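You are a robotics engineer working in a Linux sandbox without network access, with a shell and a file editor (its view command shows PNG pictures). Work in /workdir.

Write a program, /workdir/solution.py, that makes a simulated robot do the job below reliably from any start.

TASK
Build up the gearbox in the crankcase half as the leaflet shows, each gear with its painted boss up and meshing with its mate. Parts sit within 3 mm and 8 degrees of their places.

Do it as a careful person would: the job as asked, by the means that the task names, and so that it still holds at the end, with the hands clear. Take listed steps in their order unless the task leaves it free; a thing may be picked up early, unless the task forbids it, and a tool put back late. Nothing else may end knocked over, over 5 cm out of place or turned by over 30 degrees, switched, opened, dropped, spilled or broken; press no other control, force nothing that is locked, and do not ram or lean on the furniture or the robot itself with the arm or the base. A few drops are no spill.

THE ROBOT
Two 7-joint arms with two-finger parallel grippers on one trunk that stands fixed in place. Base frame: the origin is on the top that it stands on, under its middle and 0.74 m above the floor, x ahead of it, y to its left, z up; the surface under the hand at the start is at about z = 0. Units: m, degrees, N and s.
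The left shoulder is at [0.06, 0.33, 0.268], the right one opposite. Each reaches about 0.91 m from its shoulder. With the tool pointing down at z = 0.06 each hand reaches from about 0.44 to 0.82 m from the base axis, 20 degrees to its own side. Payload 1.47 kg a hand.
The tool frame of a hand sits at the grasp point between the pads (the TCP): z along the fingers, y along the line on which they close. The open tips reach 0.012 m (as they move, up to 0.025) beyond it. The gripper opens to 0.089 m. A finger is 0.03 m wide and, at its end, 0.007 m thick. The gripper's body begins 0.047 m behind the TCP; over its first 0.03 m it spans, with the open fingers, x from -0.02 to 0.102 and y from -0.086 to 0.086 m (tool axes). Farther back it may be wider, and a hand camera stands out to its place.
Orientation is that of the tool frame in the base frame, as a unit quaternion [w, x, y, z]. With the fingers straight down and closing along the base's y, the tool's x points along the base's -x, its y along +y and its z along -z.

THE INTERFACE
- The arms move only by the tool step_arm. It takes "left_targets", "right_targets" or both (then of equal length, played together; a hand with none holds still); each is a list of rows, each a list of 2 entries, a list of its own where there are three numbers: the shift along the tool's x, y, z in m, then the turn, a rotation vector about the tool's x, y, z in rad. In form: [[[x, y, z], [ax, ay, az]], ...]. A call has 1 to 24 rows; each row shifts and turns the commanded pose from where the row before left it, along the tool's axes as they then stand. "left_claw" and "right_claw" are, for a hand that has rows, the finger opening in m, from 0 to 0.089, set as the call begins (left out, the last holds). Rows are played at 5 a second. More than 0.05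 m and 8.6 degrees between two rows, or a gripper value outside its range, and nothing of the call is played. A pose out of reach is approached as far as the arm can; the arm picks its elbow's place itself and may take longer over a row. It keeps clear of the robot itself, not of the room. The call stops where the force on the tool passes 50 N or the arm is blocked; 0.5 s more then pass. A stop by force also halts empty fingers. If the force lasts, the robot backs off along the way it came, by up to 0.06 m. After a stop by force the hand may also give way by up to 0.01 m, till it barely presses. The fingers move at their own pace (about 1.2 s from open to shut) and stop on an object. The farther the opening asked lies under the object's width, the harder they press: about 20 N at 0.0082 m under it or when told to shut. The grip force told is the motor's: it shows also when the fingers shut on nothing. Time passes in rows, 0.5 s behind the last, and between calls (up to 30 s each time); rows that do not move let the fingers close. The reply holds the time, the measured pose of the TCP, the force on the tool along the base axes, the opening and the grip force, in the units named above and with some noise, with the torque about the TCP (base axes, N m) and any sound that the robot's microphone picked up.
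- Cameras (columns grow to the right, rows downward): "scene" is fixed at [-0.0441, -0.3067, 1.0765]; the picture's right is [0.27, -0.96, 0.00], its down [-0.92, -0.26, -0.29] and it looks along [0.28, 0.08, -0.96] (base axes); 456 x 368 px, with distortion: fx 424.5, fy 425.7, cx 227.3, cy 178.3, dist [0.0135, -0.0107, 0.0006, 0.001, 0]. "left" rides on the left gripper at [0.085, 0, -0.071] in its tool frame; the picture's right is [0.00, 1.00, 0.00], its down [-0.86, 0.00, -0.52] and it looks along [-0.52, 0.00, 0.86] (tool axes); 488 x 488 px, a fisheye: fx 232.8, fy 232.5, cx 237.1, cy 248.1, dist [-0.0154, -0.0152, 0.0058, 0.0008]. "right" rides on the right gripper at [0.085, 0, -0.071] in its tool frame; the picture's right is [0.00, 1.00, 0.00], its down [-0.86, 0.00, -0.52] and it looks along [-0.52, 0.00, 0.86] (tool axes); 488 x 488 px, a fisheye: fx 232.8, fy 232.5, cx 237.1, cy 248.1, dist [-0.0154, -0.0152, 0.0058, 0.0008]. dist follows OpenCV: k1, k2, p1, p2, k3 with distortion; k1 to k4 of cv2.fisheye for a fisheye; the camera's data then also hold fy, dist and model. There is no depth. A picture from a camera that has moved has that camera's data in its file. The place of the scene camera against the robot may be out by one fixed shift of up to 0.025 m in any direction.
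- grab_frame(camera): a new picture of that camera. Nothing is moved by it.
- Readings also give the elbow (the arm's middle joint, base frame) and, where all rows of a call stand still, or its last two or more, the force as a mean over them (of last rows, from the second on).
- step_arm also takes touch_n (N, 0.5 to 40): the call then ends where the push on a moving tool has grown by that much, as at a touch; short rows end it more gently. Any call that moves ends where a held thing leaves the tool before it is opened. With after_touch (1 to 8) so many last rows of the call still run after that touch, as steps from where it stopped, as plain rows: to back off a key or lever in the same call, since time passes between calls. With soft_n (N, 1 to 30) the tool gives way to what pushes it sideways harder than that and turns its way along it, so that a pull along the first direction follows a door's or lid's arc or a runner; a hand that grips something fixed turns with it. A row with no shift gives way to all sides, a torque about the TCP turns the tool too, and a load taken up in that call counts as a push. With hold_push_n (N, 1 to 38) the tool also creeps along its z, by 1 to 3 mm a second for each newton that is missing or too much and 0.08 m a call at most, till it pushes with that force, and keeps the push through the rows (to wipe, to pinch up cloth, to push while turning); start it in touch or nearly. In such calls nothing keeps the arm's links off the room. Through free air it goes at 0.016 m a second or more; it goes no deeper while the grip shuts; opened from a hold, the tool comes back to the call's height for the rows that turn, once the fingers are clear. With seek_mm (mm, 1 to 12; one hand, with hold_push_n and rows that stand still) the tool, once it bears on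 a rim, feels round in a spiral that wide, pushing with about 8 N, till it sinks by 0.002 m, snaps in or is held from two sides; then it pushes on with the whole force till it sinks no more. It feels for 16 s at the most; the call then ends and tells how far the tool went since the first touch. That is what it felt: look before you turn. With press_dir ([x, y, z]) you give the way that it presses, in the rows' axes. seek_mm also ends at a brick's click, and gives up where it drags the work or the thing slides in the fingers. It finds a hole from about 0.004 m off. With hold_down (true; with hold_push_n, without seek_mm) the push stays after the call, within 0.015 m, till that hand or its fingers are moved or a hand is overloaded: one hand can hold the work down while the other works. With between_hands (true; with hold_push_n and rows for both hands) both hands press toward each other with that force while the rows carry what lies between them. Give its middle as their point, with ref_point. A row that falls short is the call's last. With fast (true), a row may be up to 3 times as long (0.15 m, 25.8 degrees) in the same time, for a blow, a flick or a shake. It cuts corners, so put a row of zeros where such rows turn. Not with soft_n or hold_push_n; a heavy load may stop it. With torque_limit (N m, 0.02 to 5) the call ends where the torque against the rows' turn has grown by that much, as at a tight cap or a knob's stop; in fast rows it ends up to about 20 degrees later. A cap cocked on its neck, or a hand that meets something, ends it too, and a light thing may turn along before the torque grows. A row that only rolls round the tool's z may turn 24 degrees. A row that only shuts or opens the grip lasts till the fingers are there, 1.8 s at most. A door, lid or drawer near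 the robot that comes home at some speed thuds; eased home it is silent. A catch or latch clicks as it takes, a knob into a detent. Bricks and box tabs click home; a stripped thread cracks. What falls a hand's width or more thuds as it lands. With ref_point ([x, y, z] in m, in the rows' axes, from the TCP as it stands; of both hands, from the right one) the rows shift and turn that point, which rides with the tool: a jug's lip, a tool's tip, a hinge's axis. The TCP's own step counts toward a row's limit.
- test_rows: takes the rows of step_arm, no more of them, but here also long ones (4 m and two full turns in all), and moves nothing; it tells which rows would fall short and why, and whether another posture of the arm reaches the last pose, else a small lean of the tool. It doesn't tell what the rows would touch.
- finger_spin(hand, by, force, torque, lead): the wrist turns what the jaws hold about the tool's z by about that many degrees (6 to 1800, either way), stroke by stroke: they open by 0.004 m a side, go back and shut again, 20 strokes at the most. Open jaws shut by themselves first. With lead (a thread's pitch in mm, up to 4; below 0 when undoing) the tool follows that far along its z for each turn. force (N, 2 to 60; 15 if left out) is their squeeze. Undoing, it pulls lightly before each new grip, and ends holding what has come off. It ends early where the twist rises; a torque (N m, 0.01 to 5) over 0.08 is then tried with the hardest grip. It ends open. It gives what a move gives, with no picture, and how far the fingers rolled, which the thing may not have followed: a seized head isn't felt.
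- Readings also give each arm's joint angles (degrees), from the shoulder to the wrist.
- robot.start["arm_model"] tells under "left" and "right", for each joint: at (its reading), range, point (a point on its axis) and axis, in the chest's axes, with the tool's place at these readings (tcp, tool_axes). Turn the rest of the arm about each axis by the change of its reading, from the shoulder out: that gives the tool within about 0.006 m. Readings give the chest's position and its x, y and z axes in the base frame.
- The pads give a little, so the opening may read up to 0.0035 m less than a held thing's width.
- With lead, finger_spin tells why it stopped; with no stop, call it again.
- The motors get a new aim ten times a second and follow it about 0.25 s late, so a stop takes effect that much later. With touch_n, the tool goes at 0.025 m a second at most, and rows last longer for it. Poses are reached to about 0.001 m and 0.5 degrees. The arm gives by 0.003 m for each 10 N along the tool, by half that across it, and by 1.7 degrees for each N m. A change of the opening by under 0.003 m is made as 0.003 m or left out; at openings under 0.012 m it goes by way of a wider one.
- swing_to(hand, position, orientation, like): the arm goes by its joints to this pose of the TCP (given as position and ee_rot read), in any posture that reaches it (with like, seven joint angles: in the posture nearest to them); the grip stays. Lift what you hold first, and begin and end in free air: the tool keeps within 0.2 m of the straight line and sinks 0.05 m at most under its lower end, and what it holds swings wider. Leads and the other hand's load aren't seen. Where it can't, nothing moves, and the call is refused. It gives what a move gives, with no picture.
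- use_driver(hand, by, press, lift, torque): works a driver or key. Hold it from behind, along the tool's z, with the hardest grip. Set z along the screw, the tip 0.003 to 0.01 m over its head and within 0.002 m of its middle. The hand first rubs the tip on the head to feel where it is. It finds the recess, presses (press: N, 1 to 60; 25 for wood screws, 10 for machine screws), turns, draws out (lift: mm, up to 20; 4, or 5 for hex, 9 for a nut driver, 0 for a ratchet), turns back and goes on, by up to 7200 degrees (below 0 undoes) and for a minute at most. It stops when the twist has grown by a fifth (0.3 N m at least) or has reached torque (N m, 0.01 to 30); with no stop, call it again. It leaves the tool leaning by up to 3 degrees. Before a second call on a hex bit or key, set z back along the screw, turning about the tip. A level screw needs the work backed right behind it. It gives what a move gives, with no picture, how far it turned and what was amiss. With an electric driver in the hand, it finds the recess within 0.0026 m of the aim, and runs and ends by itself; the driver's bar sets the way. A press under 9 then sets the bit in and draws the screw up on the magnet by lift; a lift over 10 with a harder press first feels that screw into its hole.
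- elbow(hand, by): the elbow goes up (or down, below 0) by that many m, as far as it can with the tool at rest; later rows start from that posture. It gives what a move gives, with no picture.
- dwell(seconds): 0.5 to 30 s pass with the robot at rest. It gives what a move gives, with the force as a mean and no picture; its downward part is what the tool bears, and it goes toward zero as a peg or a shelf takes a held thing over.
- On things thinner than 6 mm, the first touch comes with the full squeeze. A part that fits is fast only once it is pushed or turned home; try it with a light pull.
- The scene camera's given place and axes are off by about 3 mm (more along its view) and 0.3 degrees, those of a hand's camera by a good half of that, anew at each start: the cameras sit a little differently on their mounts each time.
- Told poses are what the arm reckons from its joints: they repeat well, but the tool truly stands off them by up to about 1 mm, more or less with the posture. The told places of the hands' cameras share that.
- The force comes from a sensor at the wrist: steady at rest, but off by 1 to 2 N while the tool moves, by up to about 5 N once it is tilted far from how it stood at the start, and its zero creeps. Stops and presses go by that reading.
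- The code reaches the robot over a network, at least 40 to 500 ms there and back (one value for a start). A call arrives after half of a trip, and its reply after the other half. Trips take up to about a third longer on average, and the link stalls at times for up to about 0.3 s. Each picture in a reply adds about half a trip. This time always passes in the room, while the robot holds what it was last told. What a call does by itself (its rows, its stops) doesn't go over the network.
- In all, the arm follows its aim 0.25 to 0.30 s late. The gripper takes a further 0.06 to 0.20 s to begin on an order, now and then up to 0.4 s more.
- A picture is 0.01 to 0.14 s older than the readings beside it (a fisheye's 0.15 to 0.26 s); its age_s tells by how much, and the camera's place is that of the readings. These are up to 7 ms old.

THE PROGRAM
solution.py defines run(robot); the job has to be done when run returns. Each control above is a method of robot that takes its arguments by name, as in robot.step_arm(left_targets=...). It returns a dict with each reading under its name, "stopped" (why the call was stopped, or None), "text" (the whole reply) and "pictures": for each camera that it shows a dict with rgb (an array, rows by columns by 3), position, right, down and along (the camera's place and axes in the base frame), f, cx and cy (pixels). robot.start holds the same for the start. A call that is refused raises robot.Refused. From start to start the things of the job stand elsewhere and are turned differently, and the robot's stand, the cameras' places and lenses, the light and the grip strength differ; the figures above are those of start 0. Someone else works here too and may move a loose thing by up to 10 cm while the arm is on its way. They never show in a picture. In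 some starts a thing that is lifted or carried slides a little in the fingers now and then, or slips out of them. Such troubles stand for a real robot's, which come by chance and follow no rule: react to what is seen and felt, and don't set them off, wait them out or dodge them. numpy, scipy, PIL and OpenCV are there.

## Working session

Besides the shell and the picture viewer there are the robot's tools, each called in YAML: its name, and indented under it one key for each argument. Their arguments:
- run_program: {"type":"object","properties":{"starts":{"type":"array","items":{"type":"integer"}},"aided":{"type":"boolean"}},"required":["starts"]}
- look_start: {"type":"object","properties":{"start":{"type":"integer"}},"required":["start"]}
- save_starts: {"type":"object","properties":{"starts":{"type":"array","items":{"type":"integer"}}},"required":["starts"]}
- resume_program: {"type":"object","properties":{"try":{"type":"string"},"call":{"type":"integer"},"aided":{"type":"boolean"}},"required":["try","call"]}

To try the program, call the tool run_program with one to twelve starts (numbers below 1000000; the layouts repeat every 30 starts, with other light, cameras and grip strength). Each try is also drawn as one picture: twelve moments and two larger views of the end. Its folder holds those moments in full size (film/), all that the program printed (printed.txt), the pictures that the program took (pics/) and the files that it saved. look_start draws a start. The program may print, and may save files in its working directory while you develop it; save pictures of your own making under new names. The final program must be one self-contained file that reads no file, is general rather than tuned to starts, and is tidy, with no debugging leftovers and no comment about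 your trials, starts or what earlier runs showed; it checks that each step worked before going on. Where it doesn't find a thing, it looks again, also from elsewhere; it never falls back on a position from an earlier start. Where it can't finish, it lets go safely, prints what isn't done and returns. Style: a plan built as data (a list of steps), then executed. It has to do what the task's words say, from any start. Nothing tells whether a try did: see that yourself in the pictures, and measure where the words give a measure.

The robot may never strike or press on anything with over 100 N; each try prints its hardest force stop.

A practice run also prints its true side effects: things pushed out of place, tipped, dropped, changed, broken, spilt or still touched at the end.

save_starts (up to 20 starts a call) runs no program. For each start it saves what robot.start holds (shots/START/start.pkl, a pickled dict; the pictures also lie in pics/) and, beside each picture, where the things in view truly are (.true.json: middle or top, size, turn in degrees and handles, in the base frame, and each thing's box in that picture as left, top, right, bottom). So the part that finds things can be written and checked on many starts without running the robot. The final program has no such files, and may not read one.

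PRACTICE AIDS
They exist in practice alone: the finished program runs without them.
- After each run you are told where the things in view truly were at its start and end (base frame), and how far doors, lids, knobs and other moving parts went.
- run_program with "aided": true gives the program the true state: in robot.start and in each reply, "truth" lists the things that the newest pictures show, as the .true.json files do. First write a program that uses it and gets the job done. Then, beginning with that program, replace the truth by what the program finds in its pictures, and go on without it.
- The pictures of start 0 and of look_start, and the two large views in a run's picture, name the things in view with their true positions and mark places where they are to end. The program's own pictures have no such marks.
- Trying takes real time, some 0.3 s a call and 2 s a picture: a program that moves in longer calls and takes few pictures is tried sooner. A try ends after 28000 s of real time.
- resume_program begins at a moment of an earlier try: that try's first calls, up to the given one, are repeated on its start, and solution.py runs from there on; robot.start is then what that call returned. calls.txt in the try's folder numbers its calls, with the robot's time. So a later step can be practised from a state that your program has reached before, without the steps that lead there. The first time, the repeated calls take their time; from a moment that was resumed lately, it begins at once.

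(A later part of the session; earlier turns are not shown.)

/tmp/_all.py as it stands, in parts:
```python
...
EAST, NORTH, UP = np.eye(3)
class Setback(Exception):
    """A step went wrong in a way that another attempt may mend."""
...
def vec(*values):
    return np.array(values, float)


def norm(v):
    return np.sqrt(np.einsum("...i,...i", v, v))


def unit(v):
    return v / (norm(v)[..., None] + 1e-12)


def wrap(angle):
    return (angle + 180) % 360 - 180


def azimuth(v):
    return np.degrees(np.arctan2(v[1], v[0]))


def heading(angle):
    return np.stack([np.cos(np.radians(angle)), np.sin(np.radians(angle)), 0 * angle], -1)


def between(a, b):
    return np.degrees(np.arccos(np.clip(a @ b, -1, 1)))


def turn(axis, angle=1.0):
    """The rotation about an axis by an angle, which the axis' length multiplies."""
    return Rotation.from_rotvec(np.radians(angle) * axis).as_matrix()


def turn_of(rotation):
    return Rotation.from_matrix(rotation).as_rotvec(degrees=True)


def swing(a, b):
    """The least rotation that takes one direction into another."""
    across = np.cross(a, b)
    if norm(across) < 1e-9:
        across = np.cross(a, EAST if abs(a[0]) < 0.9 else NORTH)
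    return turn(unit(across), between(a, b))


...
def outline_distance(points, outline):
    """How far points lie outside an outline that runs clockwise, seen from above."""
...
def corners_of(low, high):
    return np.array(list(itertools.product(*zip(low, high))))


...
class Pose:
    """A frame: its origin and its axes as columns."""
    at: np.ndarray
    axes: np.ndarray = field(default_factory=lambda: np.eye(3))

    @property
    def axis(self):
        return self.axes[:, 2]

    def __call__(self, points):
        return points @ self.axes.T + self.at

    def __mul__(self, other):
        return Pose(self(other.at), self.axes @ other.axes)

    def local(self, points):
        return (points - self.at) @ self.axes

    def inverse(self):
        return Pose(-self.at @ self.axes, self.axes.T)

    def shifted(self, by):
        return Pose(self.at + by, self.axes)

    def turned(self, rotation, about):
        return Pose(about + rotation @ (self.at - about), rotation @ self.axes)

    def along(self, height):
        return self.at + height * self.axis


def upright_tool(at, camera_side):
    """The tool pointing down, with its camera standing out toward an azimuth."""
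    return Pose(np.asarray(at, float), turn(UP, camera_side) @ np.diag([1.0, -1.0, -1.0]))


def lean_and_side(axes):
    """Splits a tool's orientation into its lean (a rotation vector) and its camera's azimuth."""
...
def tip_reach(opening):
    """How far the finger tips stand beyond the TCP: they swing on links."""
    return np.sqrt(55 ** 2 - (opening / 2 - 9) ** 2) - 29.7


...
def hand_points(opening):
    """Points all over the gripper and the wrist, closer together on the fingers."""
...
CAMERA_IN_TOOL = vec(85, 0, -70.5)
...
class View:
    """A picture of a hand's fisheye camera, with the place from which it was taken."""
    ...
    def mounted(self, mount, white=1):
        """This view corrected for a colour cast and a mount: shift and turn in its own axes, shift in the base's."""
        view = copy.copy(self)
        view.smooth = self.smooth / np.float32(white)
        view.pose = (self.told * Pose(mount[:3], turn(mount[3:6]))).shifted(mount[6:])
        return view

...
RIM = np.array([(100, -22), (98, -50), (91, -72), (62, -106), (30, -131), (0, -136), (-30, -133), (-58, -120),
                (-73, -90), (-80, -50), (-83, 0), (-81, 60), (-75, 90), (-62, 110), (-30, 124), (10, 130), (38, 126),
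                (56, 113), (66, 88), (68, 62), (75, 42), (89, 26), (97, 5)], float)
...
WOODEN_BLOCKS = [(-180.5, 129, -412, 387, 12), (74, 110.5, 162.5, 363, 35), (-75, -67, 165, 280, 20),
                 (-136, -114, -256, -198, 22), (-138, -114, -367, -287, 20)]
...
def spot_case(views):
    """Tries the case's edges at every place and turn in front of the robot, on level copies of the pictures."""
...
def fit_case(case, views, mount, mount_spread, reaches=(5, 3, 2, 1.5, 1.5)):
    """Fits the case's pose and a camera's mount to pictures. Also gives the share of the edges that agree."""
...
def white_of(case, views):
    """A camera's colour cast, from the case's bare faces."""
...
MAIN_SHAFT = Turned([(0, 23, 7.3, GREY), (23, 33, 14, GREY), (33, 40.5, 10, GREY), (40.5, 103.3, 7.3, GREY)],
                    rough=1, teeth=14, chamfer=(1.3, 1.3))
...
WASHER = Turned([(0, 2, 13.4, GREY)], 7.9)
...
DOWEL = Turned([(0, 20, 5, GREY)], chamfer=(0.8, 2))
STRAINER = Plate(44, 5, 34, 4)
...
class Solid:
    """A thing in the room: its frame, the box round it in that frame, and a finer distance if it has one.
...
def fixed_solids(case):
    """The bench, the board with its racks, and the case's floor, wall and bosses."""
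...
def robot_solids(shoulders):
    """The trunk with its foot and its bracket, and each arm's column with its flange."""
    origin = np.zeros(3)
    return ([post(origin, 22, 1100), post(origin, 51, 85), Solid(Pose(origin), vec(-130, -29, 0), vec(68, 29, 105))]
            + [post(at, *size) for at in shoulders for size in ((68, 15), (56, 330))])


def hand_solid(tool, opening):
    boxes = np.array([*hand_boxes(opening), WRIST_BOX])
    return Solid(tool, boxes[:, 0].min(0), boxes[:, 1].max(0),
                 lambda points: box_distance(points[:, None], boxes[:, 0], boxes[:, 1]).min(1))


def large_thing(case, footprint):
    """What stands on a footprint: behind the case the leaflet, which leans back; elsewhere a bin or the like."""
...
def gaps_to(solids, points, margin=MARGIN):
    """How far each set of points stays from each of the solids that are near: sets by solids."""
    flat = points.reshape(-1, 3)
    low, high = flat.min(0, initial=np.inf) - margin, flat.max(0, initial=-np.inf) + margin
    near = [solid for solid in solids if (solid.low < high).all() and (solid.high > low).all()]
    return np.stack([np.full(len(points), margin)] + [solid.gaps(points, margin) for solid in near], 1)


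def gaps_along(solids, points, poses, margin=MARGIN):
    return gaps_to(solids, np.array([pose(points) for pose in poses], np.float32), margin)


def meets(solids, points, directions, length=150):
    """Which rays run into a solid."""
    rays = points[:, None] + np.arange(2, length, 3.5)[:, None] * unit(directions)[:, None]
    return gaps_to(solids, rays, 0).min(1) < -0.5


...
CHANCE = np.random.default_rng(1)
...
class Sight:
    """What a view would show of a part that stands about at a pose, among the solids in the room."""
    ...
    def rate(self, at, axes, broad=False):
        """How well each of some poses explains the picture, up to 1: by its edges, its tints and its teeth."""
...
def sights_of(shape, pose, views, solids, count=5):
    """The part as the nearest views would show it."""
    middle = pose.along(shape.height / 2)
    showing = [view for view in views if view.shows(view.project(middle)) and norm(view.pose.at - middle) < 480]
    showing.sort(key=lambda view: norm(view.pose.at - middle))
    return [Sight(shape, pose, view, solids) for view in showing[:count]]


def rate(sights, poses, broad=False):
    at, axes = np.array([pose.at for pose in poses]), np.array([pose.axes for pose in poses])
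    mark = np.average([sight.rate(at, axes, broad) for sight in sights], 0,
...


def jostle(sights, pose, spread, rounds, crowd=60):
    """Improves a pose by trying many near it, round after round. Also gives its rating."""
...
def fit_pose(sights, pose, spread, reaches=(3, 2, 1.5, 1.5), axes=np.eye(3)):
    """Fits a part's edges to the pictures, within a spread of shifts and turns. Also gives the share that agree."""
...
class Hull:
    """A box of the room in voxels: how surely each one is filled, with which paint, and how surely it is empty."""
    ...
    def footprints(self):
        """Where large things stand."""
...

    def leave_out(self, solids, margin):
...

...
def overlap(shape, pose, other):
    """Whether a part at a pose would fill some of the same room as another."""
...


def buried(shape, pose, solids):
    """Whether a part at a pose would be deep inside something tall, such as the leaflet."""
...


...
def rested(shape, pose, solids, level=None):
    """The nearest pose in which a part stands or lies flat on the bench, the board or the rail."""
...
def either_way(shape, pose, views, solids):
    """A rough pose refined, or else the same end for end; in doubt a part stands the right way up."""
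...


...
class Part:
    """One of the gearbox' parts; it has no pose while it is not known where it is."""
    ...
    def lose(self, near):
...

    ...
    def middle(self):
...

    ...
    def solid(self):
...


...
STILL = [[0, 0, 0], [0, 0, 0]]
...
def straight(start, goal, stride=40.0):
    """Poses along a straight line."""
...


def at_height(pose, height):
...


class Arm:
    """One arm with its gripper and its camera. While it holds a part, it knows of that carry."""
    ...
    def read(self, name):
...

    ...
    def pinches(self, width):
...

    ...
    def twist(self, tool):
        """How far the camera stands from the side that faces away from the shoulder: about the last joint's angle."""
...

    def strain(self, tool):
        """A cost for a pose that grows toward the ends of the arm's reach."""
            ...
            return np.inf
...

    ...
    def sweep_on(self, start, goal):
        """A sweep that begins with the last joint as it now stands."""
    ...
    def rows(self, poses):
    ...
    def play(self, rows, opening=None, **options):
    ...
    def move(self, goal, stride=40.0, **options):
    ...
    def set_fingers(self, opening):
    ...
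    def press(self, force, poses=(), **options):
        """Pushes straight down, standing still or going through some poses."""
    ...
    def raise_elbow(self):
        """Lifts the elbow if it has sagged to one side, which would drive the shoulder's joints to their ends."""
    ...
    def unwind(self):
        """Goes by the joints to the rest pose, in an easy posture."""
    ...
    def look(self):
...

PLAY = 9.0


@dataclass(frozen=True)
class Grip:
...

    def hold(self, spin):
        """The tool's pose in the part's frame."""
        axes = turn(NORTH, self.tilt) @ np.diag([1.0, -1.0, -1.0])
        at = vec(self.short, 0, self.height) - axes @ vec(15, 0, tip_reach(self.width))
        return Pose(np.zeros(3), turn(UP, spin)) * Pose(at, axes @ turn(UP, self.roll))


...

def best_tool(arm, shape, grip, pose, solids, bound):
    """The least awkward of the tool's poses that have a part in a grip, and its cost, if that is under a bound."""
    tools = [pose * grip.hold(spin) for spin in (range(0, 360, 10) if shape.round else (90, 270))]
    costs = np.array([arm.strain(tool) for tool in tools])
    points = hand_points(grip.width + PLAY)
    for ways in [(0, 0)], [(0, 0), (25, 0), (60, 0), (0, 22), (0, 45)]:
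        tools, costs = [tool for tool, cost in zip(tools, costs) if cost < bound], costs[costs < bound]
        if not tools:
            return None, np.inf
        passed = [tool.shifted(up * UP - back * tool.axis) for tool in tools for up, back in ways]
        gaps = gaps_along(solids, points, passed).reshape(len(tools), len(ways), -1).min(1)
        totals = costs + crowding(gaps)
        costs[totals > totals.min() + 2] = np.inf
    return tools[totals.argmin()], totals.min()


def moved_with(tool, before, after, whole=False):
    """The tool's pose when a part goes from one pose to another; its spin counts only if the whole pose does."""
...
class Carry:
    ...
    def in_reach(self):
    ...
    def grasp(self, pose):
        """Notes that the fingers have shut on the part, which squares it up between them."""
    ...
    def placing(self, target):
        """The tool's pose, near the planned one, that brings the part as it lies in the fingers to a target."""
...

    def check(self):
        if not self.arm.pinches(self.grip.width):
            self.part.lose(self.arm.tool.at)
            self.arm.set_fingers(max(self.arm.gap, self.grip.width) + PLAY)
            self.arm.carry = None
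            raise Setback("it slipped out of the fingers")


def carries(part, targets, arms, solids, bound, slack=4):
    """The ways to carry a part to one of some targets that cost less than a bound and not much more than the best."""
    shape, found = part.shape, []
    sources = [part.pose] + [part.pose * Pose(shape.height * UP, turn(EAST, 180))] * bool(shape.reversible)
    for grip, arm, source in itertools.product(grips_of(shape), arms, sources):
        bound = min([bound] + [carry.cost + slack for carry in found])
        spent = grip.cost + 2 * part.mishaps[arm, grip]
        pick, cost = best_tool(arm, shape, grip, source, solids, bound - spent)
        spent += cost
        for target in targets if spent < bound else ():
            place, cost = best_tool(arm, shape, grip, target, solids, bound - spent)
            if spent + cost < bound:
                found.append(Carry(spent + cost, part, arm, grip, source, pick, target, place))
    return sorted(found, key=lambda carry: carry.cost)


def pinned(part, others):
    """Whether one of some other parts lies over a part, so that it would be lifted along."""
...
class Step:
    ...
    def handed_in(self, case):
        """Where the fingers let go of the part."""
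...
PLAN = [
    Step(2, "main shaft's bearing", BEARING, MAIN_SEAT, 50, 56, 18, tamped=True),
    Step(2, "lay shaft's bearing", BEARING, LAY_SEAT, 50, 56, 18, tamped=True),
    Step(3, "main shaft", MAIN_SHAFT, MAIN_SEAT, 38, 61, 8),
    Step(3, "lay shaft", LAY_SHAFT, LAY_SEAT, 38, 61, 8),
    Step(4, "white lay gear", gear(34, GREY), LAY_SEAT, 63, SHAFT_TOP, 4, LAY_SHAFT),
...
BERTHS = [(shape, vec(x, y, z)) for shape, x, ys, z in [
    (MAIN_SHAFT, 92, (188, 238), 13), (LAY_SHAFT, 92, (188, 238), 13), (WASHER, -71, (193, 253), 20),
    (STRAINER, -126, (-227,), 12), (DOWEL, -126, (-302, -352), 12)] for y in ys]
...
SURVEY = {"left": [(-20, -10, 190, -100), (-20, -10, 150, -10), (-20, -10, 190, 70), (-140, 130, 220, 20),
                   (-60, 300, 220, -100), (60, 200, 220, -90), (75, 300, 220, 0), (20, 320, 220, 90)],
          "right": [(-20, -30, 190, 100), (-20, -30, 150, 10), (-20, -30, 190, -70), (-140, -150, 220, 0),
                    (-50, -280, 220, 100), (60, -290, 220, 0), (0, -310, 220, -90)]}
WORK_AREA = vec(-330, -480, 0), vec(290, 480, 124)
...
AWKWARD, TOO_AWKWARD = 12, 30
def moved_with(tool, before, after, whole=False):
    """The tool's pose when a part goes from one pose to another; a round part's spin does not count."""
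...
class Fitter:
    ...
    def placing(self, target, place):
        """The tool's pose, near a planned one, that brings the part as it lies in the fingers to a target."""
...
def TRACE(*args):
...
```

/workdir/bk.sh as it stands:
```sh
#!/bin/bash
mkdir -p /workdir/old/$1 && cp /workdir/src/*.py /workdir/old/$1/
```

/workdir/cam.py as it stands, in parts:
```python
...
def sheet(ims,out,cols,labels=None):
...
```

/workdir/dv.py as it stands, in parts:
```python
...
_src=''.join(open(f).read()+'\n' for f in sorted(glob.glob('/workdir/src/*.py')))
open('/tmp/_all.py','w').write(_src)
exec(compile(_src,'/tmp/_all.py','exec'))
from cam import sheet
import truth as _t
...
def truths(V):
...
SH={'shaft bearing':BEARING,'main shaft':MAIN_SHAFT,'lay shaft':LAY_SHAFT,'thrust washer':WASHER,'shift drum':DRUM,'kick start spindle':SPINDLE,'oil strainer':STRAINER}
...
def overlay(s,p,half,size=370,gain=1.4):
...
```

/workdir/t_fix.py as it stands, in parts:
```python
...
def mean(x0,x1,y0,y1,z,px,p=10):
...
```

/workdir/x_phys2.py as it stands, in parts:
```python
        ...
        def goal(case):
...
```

View /workdir/start0/pics/000_scene.png

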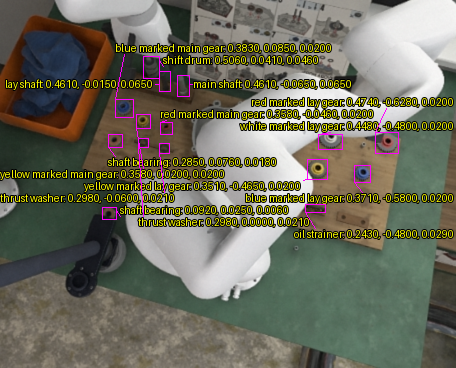

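```bash
cd /workdir && ./bk.sh draft3 && rm src/70_job.py && python - <<'EOF'
import re
p='src/50_grips.py';s=open(p).read()
s=s.replace('''    def hold(self, spin):
        """The tool's pose in the part's frame."""
        axes = turn(NORTH, self.tilt) @ np.diag([1.0, -1.0, -1.0])
        at = vec(self.short, 0, self.height) - axes @ vec(15, 0, tip_reach(self.width))
        return Pose(np.zeros(3), turn(UP, spin)) * Pose(at, axes @ turn(UP, self.roll))
''','''    @property
    def hold(self):
        """The tool's pose in the part's frame."""
        axes = turn(NORTH, self.tilt) @ np.diag([1.0, -1.0, -1.0])
        at = vec(self.short, 0, self.height) - axes @ vec(15, 0, tip_reach(self.width))
        return Pose(np.zeros(3), turn(UP, 90)) * Pose(at, axes @ turn(UP, self.roll))
''')
s=s.replace('''def best_tool(arm, shape, grip, pose, solids, bound):
    """The least awkward of the tool's poses that have a part in a grip, and its cost, if that is under a bound."""
    tools = [pose * grip.hold(spin) for spin in (range(0, 360, 10) if shape.round else (90, 270))]
    costs = np.array([arm.strain(tool) for tool in tools])
    points = hand_points(grip.width + PLAY)
''','''def best_tool(arm, shape, hold, width, pose, solids, bound):
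    """The least awkward way round a part in which the tool can hold it, and its cost, if that is under a bound."""
    tools = [pose * hold.turned(turn(UP, spin), np.zeros(3)) for spin in range(0, 360, 10 if shape.round else 180)]
    costs = np.array([arm.strain(tool) for tool in tools])
    points = hand_points(width + PLAY)
''')
s=s.replace("best_tool(arm, shape, grip, source, solids, bound - spent)","best_tool(arm, shape, grip.hold, grip.width, source, solids, bound - spent)")
s=s.replace("best_tool(arm, shape, grip, target, solids, bound - spent)","best_tool(arm, shape, grip.hold, grip.width, target, solids, bound - spent)")
s=s.replace('''    def check(self):
        if not self.arm.pinches(self.grip.width):
            self.part.lose(self.arm.tool.at)
            self.arm.set_fingers(max(self.arm.gap, self.grip.width) + PLAY)
            self.arm.carry = None
            raise Setback("it slipped out of the fingers")
''','''    def divert(self, targets, solids):
        """Aims at the easiest of some targets for the part as it lies in the fingers. Tells whether there is one."""
        ways = [(*best_tool(self.arm, self.part.shape, self.held.inverse(), self.grip.width, target, solids, TOO_AWKWARD),
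                 target) for target in targets]
        place, cost, target = min(ways, key=lambda way: way[1])
        if cost < TOO_AWKWARD:
            self.target, self.place = target, place
        return cost < TOO_AWKWARD

    def mishap(self, reason, blame=1.0):
        """A setback that counts against this grip."""
        self.part.mishaps[self.arm, self.grip] += blame
        return Setback(reason)

    def check(self):
        if not self.arm.pinches(self.grip.width):
            self.part.lose(self.arm.tool.at)
            self.arm.carry = None
            self.arm.set_fingers(max(self.arm.gap, self.grip.width) + PLAY)
            raise self.mishap("it slipped out of the fingers", 0.2)
''')
s=s.replace('PLAY = 9.0\n','PLAY = 9.0\nAWKWARD, TOO_AWKWARD = 12, 30\n')
open(p,'w').write(s)
EOF
cat > src/70_bench.py <<'EOF'


# ---------------------------------------------------------------- the bench: what is known of it, and moving over it

TALLEST_LOOSE = 120
LOOK_HEIGHT = 215
MOST_SLIDE = 25
SEATED = 0.44


class Bench:
    """The room and the parts as far as they are known, and the arms that move among them."""

    def __init__(self, robot):
        self.robot = robot
        self.arms = [Arm(robot, side) for side in ("left", "right")]
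        self.parts = [Part(step.shape) for step in PLAN]
        self.body = robot_solids([arm.shoulder for arm in self.arms])
        self.room = self.body
        self.case = None
        self.doubted = set()

    def solids(self, *but):
        hands = [hand_solid(arm.tool, arm.gap) for arm in self.arms if arm.carry and arm.carry.part not in but]
        return self.room + hands + [part.solid for part in self.parts if part.pose and part not in but]

    def loose(self, shape=None):
        return [part for part in self.parts if part.pose and not part.seated and shape in (None, part.shape)]

    def route(self, arm, goal):
        """Poses that lead up, across as low as is safe, and down to a goal, with room for a load to have slid."""
        start, carry, points = arm.tool, arm.carry, hand_points(round(arm.gap + PLAY))
        if carry:
            load = carry.held(carry.part.shape.halo)
            points = np.concatenate([points, load, load - 15 * UP @ start.axes])
        solids = [solid for solid in self.solids(carry and carry.part) if solid not in self.body]
        floor = TALLEST_LOOSE + 12 if norm((goal.at - start.at)[:2]) > 45 else 0
        for top in max(start.at[2], goal.at[2]) + np.arange(0, 300, 15):
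            ends = at_height(start, top), at_height(goal, top)
            across = [ends[0]] + arm.sweep_on(*ends)
            passed = [pose for a, b in zip(across, across[1:]) for pose in straight(a, b, 20)]
            if (min(pose(points)[:, 2].min() for pose in passed) > floor
                    and gaps_along(solids, points, passed, 14).min() >= 14):
                break
        return straight(start, ends[0]) + across[1:] + straight(ends[1], goal)

    def make_way(self, arm):
        """Gets an arm ready to move, and the other one out of its way unless it holds something."""
        for other in self.arms:
            if other is not arm and not other.carry and norm(other.tool.at - other.rest.at) > 30:
                other.play(other.rows(self.route(other, other.rest)))
        arm.raise_elbow()

    def can_reach(self, carry):
        self.make_way(carry.arm)
        return carry.in_reach()

    def travel(self, arm, goal, opening=None):
        """Brings a hand to rest at a pose in free air."""
        self.make_way(arm)
        for attempt in range(3):
            if attempt == 2:
                arm.unwind()
            stopped = arm.play(arm.rows(self.route(arm, goal)) + [STILL] * 2, opening)
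            if arm.carry:
                arm.carry.check()
            if stopped:
                raise Setback(f"the {arm.side} arm was stopped: {stopped}")
            if norm(arm.tool.at - goal.at) < 6 and norm(turn_of(arm.tool.axes.T @ goal.axes)) < 4:
                return
        raise Setback(f"the {arm.side} arm fell short")

    def stand(self, arm, at, side):
        """The nearest pose to an upright one that the arm takes with ease, clear of all things."""
        out = (at - arm.shoulder) * (1, 1, 0)
        at = at + unit(out) * (np.clip(norm(out), 215, 660) - norm(out))
        tool = upright_tool(at, azimuth(out) + np.clip(wrap(side - azimuth(out)), -150, 150))
        while gaps_along(self.solids(), hand_points(round(arm.gap)), [tool], 22).min() < 22:
            tool = tool.shifted(0.03 * (self.case.at - tool.at) * (1, 1, 0) + 6 * UP)
        return tool

    def view_from(self, arm, at, side):
        self.travel(arm, self.stand(arm, at, side))
        return arm.look()

    def survey(self):
        """Finds the case, calibrates the hands' cameras on it, and finds the parts."""
        views = [View(self.robot.start["pictures"][arm.side], arm.tool, arm.gap) for arm in self.arms]
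        for side in (120, 60, 0):
            self.case, score = spot_case(views)
            self.room = self.body + fixed_solids(self.case)
            tours = [self.tour(arm) for arm in self.arms if score > 0.5]
            if tours and all(tours):
                break
            views = [self.view_from(arm, vec(300, arm.sign * 60, 330), -arm.sign * side) for arm in self.arms]
        else:
            raise Setback("the crankcase is nowhere to be seen")
        views = sum(tours, [])
        hull = self.hull(views)
        self.room = self.body + fixed_solids(self.case)
        built = [solid for solid in self.room if not solid.plain]
        self.room += [large_thing(self.case, footprint) for footprint in hull.footprints()
                      if gaps_to(built, footprint.mean(0)[None, None] + 5 * UP).min() > 5]
        self.locate(hull, views)

    def tour(self, arm):
        """A hand's views of the case and of its side of the bench; none if the case is not where it seemed."""
        views = [self.survey_view(arm, *stand) for stand in SURVEY[arm.side][:3]]
        arm.mount[6:8] = np.mean([view.tool(CAMERA_IN_TOOL) - view.told.at for view in views], 0)[:2]
        case, mount, agreement = fit_case(self.case, views, arm.mount, (2, 0.25), (8, 6, 5, 3, 2, 1.5, 1.5))
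        TRACE("tour", arm.side, agreement, case.at)
        if agreement < 0.5:
            return []
        white = white_of(case, [view.mounted(mount) for view in views])
        self.case, arm.mount, arm.white = case, mount, arm.white * white
        return ([view.mounted(mount, white) for view in views]
                + [self.survey_view(arm, *stand) for stand in SURVEY[arm.side][3:]])

    def survey_view(self, arm, x, y, z, side):
        return self.view_from(arm, self.case(vec(x, y, z)), side + azimuth(self.case.axes[:, 0]))

    def hull(self, views, around=None):
        corners = self.case(corners_of(*WORK_AREA))
        low, high = corners.min(0), corners.max(0)
        if around is not None:
            low[:2], high[:2] = around[:2] - 200, around[:2] + 200
        return Hull(views, low, high)

    def locate(self, hull, views):
        over_case = Solid(self.case, vec(-90, -140, 0), vec(105, 135, 200), lambda points: outline_distance(points, RIM))
        hull.leave_out([solid for solid in self.room if not solid.plain] + [over_case], 3)
        berths = [(shape, self.case * Pose(at, turn(UP, 90))) for shape, at in BERTHS]
        locate(self.parts, hull, views, self.room, berths)

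    def search_round(self, spot):
        """Looks at a spot from all round for the parts that are missing."""
        arm = min(self.arms, key=lambda arm: abs(norm((spot - arm.shoulder)[:2]) - 400))
        sides = azimuth(spot - arm.shoulder) + vec(-130, -45, 45, 130) + CHANCE.uniform(-15, 15)
        views = [self.view_from(arm, vec(*spot[:2], LOOK_HEIGHT) + 20 * heading(side), side) for side in sides]
        self.review(views, spot)
        self.locate(self.hull(views, spot), views)

    def search_all(self):
        """Looks all over the bench for the parts that are missing, from other places each time."""
        views = [self.survey_view(arm, *(stand + CHANCE.uniform(-1, 1, 4) * (40, 40, 0, 40) + (0, 0, 20, 0)))
                 for arm in self.arms for stand in SURVEY[arm.side][2:]]
        self.locate(self.hull(views), views)

    def review(self, views, spot):
        """Tells whether the loose parts near a spot are where they were; those that are not count as lost."""
        gone = []
        for part in set(self.loose()) - self.doubted:
            if norm((part.middle - spot)[:2]) < 160:
                sights = sights_of(part.shape, part.pose, views, self.solids(part))
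                if any(sight.share > 0.6 for sight in sights):
                    _, score = jostle(sights, part.pose, (1.5, 1.5, 1, 1, 1, 1), 3)
                    TRACE("review", part, score)
                    if score < min(0.5, part.score - 0.15):
                        gone.append(part)
        for part in gone:
            part.lose(part.middle)
        self.doubted.update(gone)
        return not gone

    def case_in(self, view, arm):
        """The case's pose as a view from close by shows it, which takes in the arm's own error there."""
        case, _, agreement = fit_case(self.case, [view], arm.mount, (0.01, 0.001), (2, 1.5, 1.5))
        return case if agreement > 0.1 and norm(case.at - self.case.at) < 3 else self.case

    def look_at_seat(self, step, part):
        """How far over its seat the pictures put a part, and how well they bear that out; in doubt from three sides."""
        wanted, solids = Part(step.shape, step.home(self.case)), self.solids(part)
        arm = min(self.arms, key=lambda arm: norm(arm.tool.at - wanted.middle))
        above, skin = vec(*wanted.middle[:2], wanted.solid.high[2] + 60), wanted.pose(step.shape.skin[:60])
        sides = lean_and_side(arm.tool.axes)[1] + vec(0, 70, -70, 140, -140)
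        stands = [self.stand(arm, above + 25 * heading(side), side) for side in sides]
        stands.sort(key=lambda tool: meets(solids, skin, tool(CAMERA_IN_TOOL) - skin).mean()
                    + between(tool.axes[:, 0], arm.tool.axes[:, 0]) / 500)
        rises, marks, shares = np.arange(-3, MOST_SLIDE), [], []
        for tool in stands[:3]:
            self.travel(arm, tool)
            view = arm.look()
            home = step.home(self.case_in(view, arm))
            sight = Sight(step.shape, home, view, solids)
            poses = [home.shifted(vec(x, y, rise)) for rise in rises for x, y in itertools.product((-0.6, 0, 0.6), repeat=2)]
            marks.append(rate([sight], poses).reshape(len(rises), -1).max(1))
            shares.append(sight.share + 0.01)
            scores = np.average(marks, 0, shares)
            TRACE("seat", view, step, part, rises, marks[-1], sight.share)
            if scores.max() > SEATED + 0.06 and rises[scores.argmax()] < 4:
                break
        return rises[scores.argmax()], scores.max()

    def free_places(self, part, axes):
        """A few poses on the board, far from all else, in which a part can rest about in an attitude."""
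        x0, x1, y0, y1, top = WOODEN_BLOCKS[0]
        spots = self.case(np.stack(np.meshgrid(np.arange(x0 + 50, x1 - 49, 15), np.arange(y0 + 50, y1 - 49, 15),
                                               [top + 4.0]), -1).reshape(-1, 3))
        room = gaps_to([solid for solid in self.solids() if solid.high[2] > top + 1], spots[:, None], 70).min(1)
        merit = room - 0.1 * norm(spots - self.case.at) - 0.05 * norm(spots - part.middle)
        places = []
        for _ in range(3):
            spot = spots[merit.argmax()]
            merit[norm(spots - spot) < 120] = -np.inf
            places.append(rested(part.shape, Pose(spot - axes[:, 2] * (1, 1, 0) * part.shape.height / 2, axes), self.room, top))
        return places
EOF
cat > src/80_job.py <<'EOF'


# ---------------------------------------------------------------- fitting the parts

ATTEMPTS = 12
TAMPING_GAP = 20


class Fitter:
    """Carries out the plan's steps."""

    def __init__(self, bench):
        self.bench = bench

    def fit(self, step):
        """Fits one part, with fresh attempts after setbacks. Tells whether it sits."""
        self.bench.doubted.clear()
        for _ in range(ATTEMPTS):
            try:
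                self.let_go()
                if part := self.recover(step) or self.advance(step):
                    self.confirm(step, part)
                    return True
            except Setback as setback:
                print(f"{step.name}: {setback}")
        return False

    def recover(self, step):
        """Looks for the parts that are missing. Gives the step's part if that turns out to be at its seat."""
        bench, home = self.bench, step.home(self.bench.case)
        missing = [part for part in bench.parts if not part.pose]
        for part in missing:
            if not part.pose and part.last is not None:
                spot, part.last = part.last, None
                bench.search_round(spot)
        for part in missing:
            if part.shape is step.shape and part.score < 0.6:
                rise, score = bench.look_at_seat(step, part)
                if score > max(SEATED + 0.01 * rise, part.score):
                    part.pose, part.score = home.shifted(rise * UP), score
                    return part
        if not bench.loose(step.shape):
            bench.search_all()
        return None

    def advance(self, step):
        """Makes one carry toward a step's end. Gives the part if it has been put in its seat."""
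        home = step.handed_in(self.bench.case)
        carry = self.choose(step.shape, home)
        TRACE("carry", carry, carry.target is home)
        self.pick(carry)
        if carry.target is not home:
            return self.set_down(carry)
        self.insert(step, carry)
        return carry.part

    def choose(self, shape, home):
        """The next carry: the part to its seat if that can be done; else aside for a better grip, or what is in its way."""
        bench = self.bench
        parts = [part for part in bench.loose(shape) if norm((part.middle - home.at)[:2]) < 15] or bench.loose(shape)
        if not parts:
            raise Setback("it is nowhere to be seen")

        def options(part, targets, bound, *but):
            if pinned(part, [other for other in bench.loose() if other not in (part, *but)]):
                return []
            return carries(part, targets, bench.arms, bench.solids(part, *but), bound)

        def direct(part, bound):
            return options(part, [home], bound)

        def aside(part, bound):
            found = options(part, bench.free_places(part, np.eye(3)), bound)
            for other in bench.loose():
                if other is not part and norm(other.middle - part.middle) < 130 and options(part, [home], bound, other):
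                    found += options(other, bench.free_places(other, other.pose.axes), bound)
            return found

        for bound, way in itertools.product((AWKWARD, TOO_AWKWARD), (direct, aside)):
            found = sorted((carry for part in parts for carry in way(part, bound)), key=lambda carry: carry.cost)
            if carry := next(filter(bench.can_reach, found[:12]), None):
                return carry
        for part in parts:
            part.lose(part.middle)
        raise Setback("no grip on it is in reach")

    def pick(self, carry):
        """Looks at the part from two sides, grips it and lifts it."""
        bench, part, arm, shape, grip = self.bench, carry.part, carry.arm, carry.part.shape, carry.grip
        side = lean_and_side(carry.pick.axes)[1] - 80 * np.sign(arm.twist(carry.pick))
        overview = bench.view_from(arm, vec(*part.middle[:2], max(LOOK_HEIGHT - 40, part.solid.high[2] + 110)), side)
        if not bench.review([overview], part.middle):
            raise Setback("something is not where it was")
        bench.travel(arm, stood_off(carry.pick, part, grip.width), grip.width + PLAY)
        close_up = arm.look()
        pose, score = either_way(shape, carry.source, [overview, close_up], bench.solids(part))
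        close_score = rate([Sight(shape, pose, close_up, bench.solids(part))], [pose])[0]
        TRACE("inspect", part, pose, score, close_score)
        if min(score, close_score + 0.1) < min(0.5, part.score - 0.15):
            part.lose(part.middle)
            raise Setback("it is not where it was")
        part.pose, part.score = pose, score
        pick = moved_with(carry.pick, carry.source, pose, not shape.round)
        if norm(pose.at - carry.source.at) > 6 or between(pick.axis, carry.pick.axis) > 7:
            raise Setback("it lies otherwise than it seemed")
        self.grip(carry, pick)
        stopped = arm.move(arm.tool.shifted(25 * UP), 5, touch_n=10)
        carry.check()
        if stopped:
            arm.move(pick, 3, touch_n=4)
            self.release(carry)
            raise carry.mishap("it is caught on something")

    def grip(self, carry, pick):
        """Goes down over the part by feel, and shuts the fingers on it."""
        part, arm, grip = carry.part, carry.arm, carry.grip
        above = stood_off(pick, part, grip.width)
        arm.move(above.shifted(14 * pick.axis))
        arm.move(pick.shifted(grip.sink * pick.axis), 4, touch_n=4)
        if (pick.at - arm.tool.at) @ pick.axis > 2.5:
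            arm.move(above, 10)
            raise carry.mishap("the fingers met something")
        arm.set_fingers(grip.width - grip.squeeze)
        TRACE("closed", arm, pick)
        if not arm.pinches(grip.width):
            arm.set_fingers(max(arm.gap, grip.width) + PLAY)
            arm.move(above, 10)
            part.lose(part.middle)
            raise carry.mishap("the fingers did not close on it")
        carry.grasp(part.pose)

    def see_held(self, carry, view):
        """Measures how the part lies in the fingers, as it may have slid or swung. Tells whether it is made out."""
        shape, tool, solids = carry.part.shape, view.tool, self.bench.solids(carry.part)
        downs = [tool.axes @ unit(-UP @ pose.axes * (1, 0, 1)) for pose in (tool, carry.pick)]
        slips = list(itertools.product(downs, range(-3, MOST_SLIDE), (0, -5, 5, -11, 11, -18, 18, -26, 26, -35, 35, -45, 45)))
        expected, pinch = tool * carry.held, tool(carry.pinch)
        poses = [expected.turned(turn(tool.axes[:, 1], angle), pinch).shifted(slide * down) for down, slide, angle in slips]
        odds = np.array([0.002 * abs(slide) + 0.01 * np.sqrt(abs(angle)) for _, slide, angle in slips])
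        pose = poses[(rate([Sight(shape, expected, view, solids)], poses) - odds).argmax()]
        sights = [Sight(shape, pose, view, solids)]
        pose, _ = fit_pose(sights, pose, (1, 0.3, 1, 0.5, 2, 0.1), axes=tool.axes)
        score = rate(sights, [pose])[0]
        TRACE("held", view, carry, pose, score)
        if score > 0.38:
            carry.held = tool.inverse() * pose
        return score > 0.38

    def see_mouth(self, step, carry, view):
        """The part's pose at home and where it enters its seat, as a view from close by shows them."""
        bench = self.bench
        home = step.home(bench.case_in(view, carry.arm))
        mouth = at_height(home, step.mouth)
        for shaft in bench.parts:
            if shaft.shape is step.shaft:
                solids = bench.solids(shaft, carry.part) + [Part(step.shape, carry.pose).solid]
                pose, _ = fit_pose([Sight(shaft.shape, shaft.pose, view, solids)], shaft.pose, (1, 1, 0.01, 1, 1, 0.01))
                mouth = Pose(vec(*pose.along(shaft.shape.height)[:2], step.mouth), home.axes)
        TRACE("mouth", home.at - step.home(bench.case).at, mouth.at - at_height(home, step.mouth).at)
        return home, mouth

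    def insert(self, step, carry):
        """Brings the part over its seat, aims by sight, lowers it by feel and lets go of it."""
        bench, arm, hover = self.bench, carry.arm, 20 if step.shaft else 30
        for _ in range(4):
            over = carry.placing(at_height(carry.target, step.mouth + hover))
            toward_camera = unit((over(CAMERA_IN_TOOL) - carry.target.at) * (1, 1, 0))
            bench.travel(arm, over.shifted(-30 * toward_camera) if step.shaft else over)
            view = arm.look()
            if not self.see_held(carry, view):
                raise carry.mishap("it cannot be made out in the fingers")
            place, solids = carry.placing(carry.target), bench.solids(carry.part)
            if between(place.axis, over.axis) > 8 or gaps_along(solids, hand_points(carry.grip.width + PLAY), [place]).min() < -1.5:
                if not carry.divert([carry.target], solids):
                    raise carry.mishap("it has shifted too far in the fingers")
                continue
            home, mouth = self.see_mouth(step, carry, view)
            arm.move(at_height(carry.placing(mouth), max(arm.tool.at[2], carry.placing(mouth).at[2] + 14)))
            if self.lower(step, carry, mouth, home):
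                carry.part.pose = home
                return self.release(carry)
            arm.move(arm.tool.shifted((step.mouth + hover - carry.pose.at[2]) * UP), 5, touch_n=15)
            carry.check()
        raise carry.mishap("it does not go in")

    def lower(self, step, carry, mouth, home):
        """Lowers the part till it bears; feels for the hole on a rim, and turns a gear till its teeth mesh."""
        arm, depth = carry.arm, step.mouth - step.foot

        def left():
            carry.check()
            return carry.pose.at[2] - step.foot

        if not arm.move(carry.placing(mouth.shifted(6 * UP)), 5, touch_n=4):
            way = straight(arm.tool, carry.placing(mouth.shifted(-min(6, depth) * UP)), 4)
            way += straight(way[-1], carry.placing(home.shifted(-2 * UP)), 5)
            arm.play(arm.rows(way), touch_n=3)
        TRACE("down", carry, left())
        if left() > depth - 3:
            arm.press(5, seek_mm=3)
            TRACE("seek", carry, left())
        if 10 < left() < depth - 2:
            arm.move(arm.tool.shifted(-(left() + 2) * UP), 5, touch_n=6)
            TRACE("on", carry, left())
        for sense in (1, -1, -1, 1) if step.shaft and step.shape.teeth else ():
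            if 3 < left() < depth - 10:
                arm.press(3, [arm.tool.turned(turn(UP, sense * angle), carry.pose.at) for angle in range(2, 25, 2)])
                TRACE("twist", carry, left())
        if step.tamped:
            return left() < depth + 1.5
        arm.press(step.push)
        TRACE("push", carry, left())
        if left() > 2:
            self.see_held(carry, arm.look())
        return left() < 0.6 * depth

    def release(self, carry):
        """Opens the fingers and draws them off the part."""
        arm = carry.arm
        arm.set_fingers(carry.grip.width + PLAY)
        arm.carry = None
        arm.move(stood_off(arm.tool, carry.part, carry.grip.width), 10)

    def tamp(self, step):
        """Pushes a part home with the finger tips, after rubbing it round if it stands proud."""
        bench, top = self.bench, step.home(self.bench.case).along(step.shape.height + tip_reach(TAMPING_GAP))
        arm = min(bench.arms, key=lambda arm: norm(arm.tool.at - top))
        home = upright_tool(top, lean_and_side(arm.tool.axes)[1])
        bench.travel(arm, home.shifted(16 * UP), TAMPING_GAP)
        arm.move(home.shifted(-2 * UP), 3, touch_n=3)
        TRACE("tamp", arm.tool.at - top)
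        if arm.tool.at[2] > top[2] + 1.5:
            arm.press(4, [arm.tool.shifted(2 * np.sin(np.radians(angle / 4)) * heading(angle)) for angle in range(30, 721, 30)])
        arm.press(step.push)
        TRACE("tamp", arm.tool.at - top)
        arm.move(home.shifted(30 * UP))

    def confirm(self, step, part):
        """Checks by sight that the part sits at home."""
        if step.tamped:
            self.tamp(step)
        rise, score = self.bench.look_at_seat(step, part)
        if score < SEATED + 0.01 * max(rise - 4, 0):
            part.lose(part.middle)
            raise Setback("it is not to be seen at its seat")
        part.seated = rise < 4
        part.pose, part.score = step.home(self.bench.case).shifted(0 if part.seated else rise * UP), score
        if not part.seated:
            raise Setback(f"it stands {rise} mm proud")

    def set_down(self, carry):
        """Puts the part down at its target, by feel."""
        arm = carry.arm
        self.bench.travel(arm, carry.placing(carry.target.shifted(30 * UP)))
        self.see_held(carry, arm.look())
        arm.move(at_height(carry.placing(carry.target), max(arm.tool.at[2], carry.placing(carry.target).at[2] + 14)))
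        if not arm.move(carry.placing(carry.target.shifted(5 * UP)), 5, touch_n=4):
            arm.move(carry.placing(carry.target.shifted(-4 * UP)), 1.5, touch_n=2)
        carry.check()
        carry.part.pose = carry.target
        carry.part.mishaps.clear()
        self.release(carry)

    def let_go(self):
        """Puts aside what a hand still holds after a setback: upright if it can, else as it lay."""
        for carry in [arm.carry for arm in self.bench.arms if arm.carry]:
            carry.check()
            solids = self.bench.solids(carry.part)
            if not any(carry.divert(self.bench.free_places(carry.part, axes), solids) for axes in (np.eye(3), carry.source.axes)):
                carry.target, carry.place = carry.source, carry.pick
            self.set_down(carry)

    def finish(self):
        """Leaves the hands empty and clear of the work."""
        for _ in range(3):
            try:
                self.let_go()
                for arm in self.bench.arms:
                    self.bench.travel(arm, arm.rest)
                return
            except Setback as setback:
                print(setback)


def stood_off(tool, part, opening):
    """The tool drawn back along itself till the finger tips are well clear of a part."""
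    return tool.shifted((tool.local(part.pose(part.shape.skin))[:, 2].min() - tip_reach(opening) - 22) * tool.axis)


def run(robot):
    bench = Bench(robot)
    fitter, undone = Fitter(bench), list(PLAN)
    try:
        bench.survey()
        while undone and fitter.fit(undone[0]):
            undone.pop(0)
    except Setback as setback:
        print(setback)
    fitter.finish()
    print("Not done: " + ", ".join(step.name for step in undone) if undone else "The gearbox is built up.")
EOF
cat > build.sh <<'EOF'
#!/bin/bash
cd /workdir
if [ $# -gt 0 ]; then cat src/*.py "$@" > solution.py; else cat src/*.py | grep -v '^ *TRACE(' > solution.py; fi
python -m py_compile solution.py
EOF
python - <<'EOF'
s=open('/workdir/dv.py').read()
s=s.replace("open('/tmp/_all.py','w').write(_src)","open('/tmp/_all.py','w').write(_src)\nLAST={}\ndef TRACE(tag,*a):LAST[tag]=a")
open('/workdir/dv.py','w').write(s)
EOF
cat > t_loc.py <<'EOF'
from dv import *
SH['dowel']=DOWEL
NAME={sh:n for n,sh in SH.items()}
class Fake:
    class Refused(Exception):pass
    def __init__(s,k):s.start=pickle.load(open(f'shots/{k}/start.pkl','rb'))
    def test_rows(s,**k):assert len(list(k.values())[0])<=24;return {}
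def bench(s):
    b=Bench(Fake(s));V,c=survey(s);b.case=c;H=b.hull(V);b.room=b.body+fixed_solids(c);built=[x for x in b.room if not x.plain]
    b.room+=[large_thing(c,f) for f in H.footprints() if gaps_to(built,f.mean(0)[None,None]+5*UP).min()>5]
    return b,V,H
def work(s):
    t0=time.time();b,V,H=bench(s);c=b.case;T=truths(V);P=b.parts
    b.locate(H,V);o=[];sc={};offers=LAST['offers'][0]
    for p in P:
        n=NAME[p.shape]
        if not p.pose:o.append(f'MISSING {n} '+str([round(float(x),2) for x,sh,_ in offers if sh is p.shape]));continue
        sc.setdefault(n,[]).append(p.score)
        tt=[t for t in T if t['name']==n];tilt=between(p.pose.axis,UP)
        if not tt:
            if 10<tilt<170 or min(abs(p.middle[2]-z) for z in(10,22))>2.5:o.append(f'{n} {(p.middle-c.at).round()} t{tilt:.0f} {p.score:.2f}')
            continue
        t=min(tt,key=lambda t:norm(1000*vec(*t['centre'])-p.middle));d=p.middle-1000*vec(*t['centre'])
        if p.shape.reversible:tilt=min(tilt,180-tilt)
        if norm(d)>2.5 or abs(tilt-t['tilt'])>7 or p.score<.58:o.append(f"{n} d{d.round(1)} t{tilt:.0f}/{t['tilt']} {p.score:.2f}")
    false=[(round(float(x),2),NAME[sh]) for x,sh,q in offers if not any(p.pose and overlap(sh,q,p) for p in P)]
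    return f'{s} {time.time()-t0:.0f}s '+'; '.join(o),sc,sorted(false)[::-1][:1],[(NAME[p.shape],p.pose and (p.pose.at,p.pose.axes)) for p in P]
if __name__=='__main__':
    from multiprocessing import Pool
    L=list(map(int,sys.argv[1:])) or range(30)
    R=Pool(2).map(work,L,1)
    for r in R:print(r[0],'| false',r[2])
    print({n:np.percentile(sum((r[1].get(n,[]) for r in R),[]),[0,50]).round(2).tolist() for n in SH})
    if len(L)==30:pickle.dump([r[3] for r in R],open('loc.pkl','wb'))
EOF
export OMP_NUM_THREADS=1 OPENBLAS_NUM_THREADS=1; time python t_loc.py
```

```text
0 19s  | false [(0.46, 'dowel')]
1 14s  | false [(0.48, 'dowel')]
2 21s kick start spindle d[-0.6  0.3 -0. ] t90/90 0.56 | false []
3 12s  | false []
4 16s  | false [(0.52, 'dowel')]
5 13s  | false []
6 22s  | false []
7 16s dowel [-192. -173.    5.] t90 0.66 | false [(0.46, 'dowel')]
8 14s  | false [(0.62, 'thrust washer')]
9 50s kick start spindle d[-0.1 -0.2 -0.7] t76/74 0.49 | false [(0.52, 'dowel')]
10 14s  | false []
11 13s  | false []
12 15s kick start spindle d[ 1.  -0.6  2.2] t0/0 0.64 | false []
13 13s  | false []
14 27s dowel [-195. -160.   13.] t29 0.57; oil strainer d[-3.2  1.   0. ] t0/0 0.71 | false [(0.46, 'dowel')]
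15 13s  | false []
16 15s  | false []
17 19s red marked main gear d[ 0.4 -0.4  0.1] t21/25 0.57 | false []
18 21s  | false []
19 16s yellow marked main gear d[-1.3  0.1 -0.3] t34/36 0.57 | false []
20 19s  | false [(0.4, 'dowel')]
21 31s MISSING main shaft [0.51, 0.52, 0.38, 0.23, 0.3, 0.41, 0.38, 0.39, 0.25, 0.27, 0.3, 0.45, 0.42, 0.43, 0.45, 0.3, 0.3]; red marked main gear d[ 2.4 -0.6 -1.4] t9/25 0.56 | false [(0.45, 'main shaft')]
22 16s dowel [ 140. -334.    5.] t90 0.67 | false []
23 16s  | false [(0.49, 'dowel')]
24 14s  | false []
25 12s  | false []
26 13s  | false []
27 12s  | false []
28 19s  | false []
29 27s kick start spindle d[-1.1  0.3 -0. ] t90/89 0.54 | false []
{'shaft bearing': [0.63, 0.73], 'main shaft': [0.63, 0.69], 'lay shaft': [0.66, 0.73], 'thrust washer': [0.73, 0.79], 'shift drum': [0.7, 0.76], 'kick start spindle': [0.49, 0.64], 'oil strainer': [0.71, 0.78], 'white marked lay gear': [0.75, 0.85], 'red marked main gear': [0.56, 0.71], 'red marked lay gear': [0.65, 0.77], 'yellow marked main gear': [0.57, 0.81], 'yellow marked lay gear': [0.78, 0.86], 'blue marked main gear': [0.67, 0.77], 'blue marked lay gear': [0.67, 0.73], 'dowel': [0.56, 0.64]}
real	4m46.439s
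user	8m54.585s
sys	0m9.089s
```

```bash
cd /workdir && export OMP_NUM_THREADS=1 OPENBLAS_NUM_THREADS=1; cat > _a.py <<'EOF'
from t_loc import *
ims=[]
def show(b,V,sh,p,half,n=4):
    S=sights_of(sh,p,V,b.room)
    for s in (S+S+S+S)[:n]:ims.append(overlay(s,p,half,300))
b,V,H=bench(21);T=truths(V);t=[t for t in T if t['name']=='main shaft'][0];print(t,b.case.at)
p=Pose(b.case.at+[122.05,174.36,18.18],swing(UP,unit(vec(.75,.04,.65))))
q,sc=either_way(MAIN_SHAFT,p,V,b.room);print(sc,q.at-b.case.at,q.axis,buried(MAIN_SHAFT,q,b.room),gaps_to(b.room,q(MAIN_SHAFT.skin)[None]).min())
show(b,V,MAIN_SHAFT,q,65)
LOC=pickle.load(open('loc.pkl','rb'))
b,V,H=bench(14)
for n,p in LOC[14]:
    if n=='dowel':print(p[0]-b.case.at)
    if n=='dowel' and p[0][0]-b.case.at[0]<-160:show(b,V,DOWEL,Pose(*p),30,2)
    if n=='oil strainer':show(b,V,STRAINER,Pose(*p),40,2);print(p[0]-b.case.at)
b,V,H=bench(8);b.locate(H,V)
for x,sh,q in LAST['offers'][0]:
    if sh is WASHER and x>.6 and not any(p.pose and overlap(sh,q,p) for p in b.parts):print(x,q.at-b.case.at);show(b,V,sh,q,40);break
sheet(ims,'a',4)
EOF
python _a.py
```

```text
{'name': 'main shaft', 'centre': [0.528, 0.124, 0.05], 'size': [0.028, 0.027, 0.103], 'yaw': 143.0, 'tilt': 49, 'foot_top_z': [0.003, 0.098]} [369. -53.   0.]
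0.44020662879632755 [120.97 174.28  17.2 ] [0.76 0.05 0.65] False 1.986759387746591
[  87.66 -297.06   12.  ]
[-199.19 -161.94    3.85]
[-129.16 -225.97   12.  ]
```

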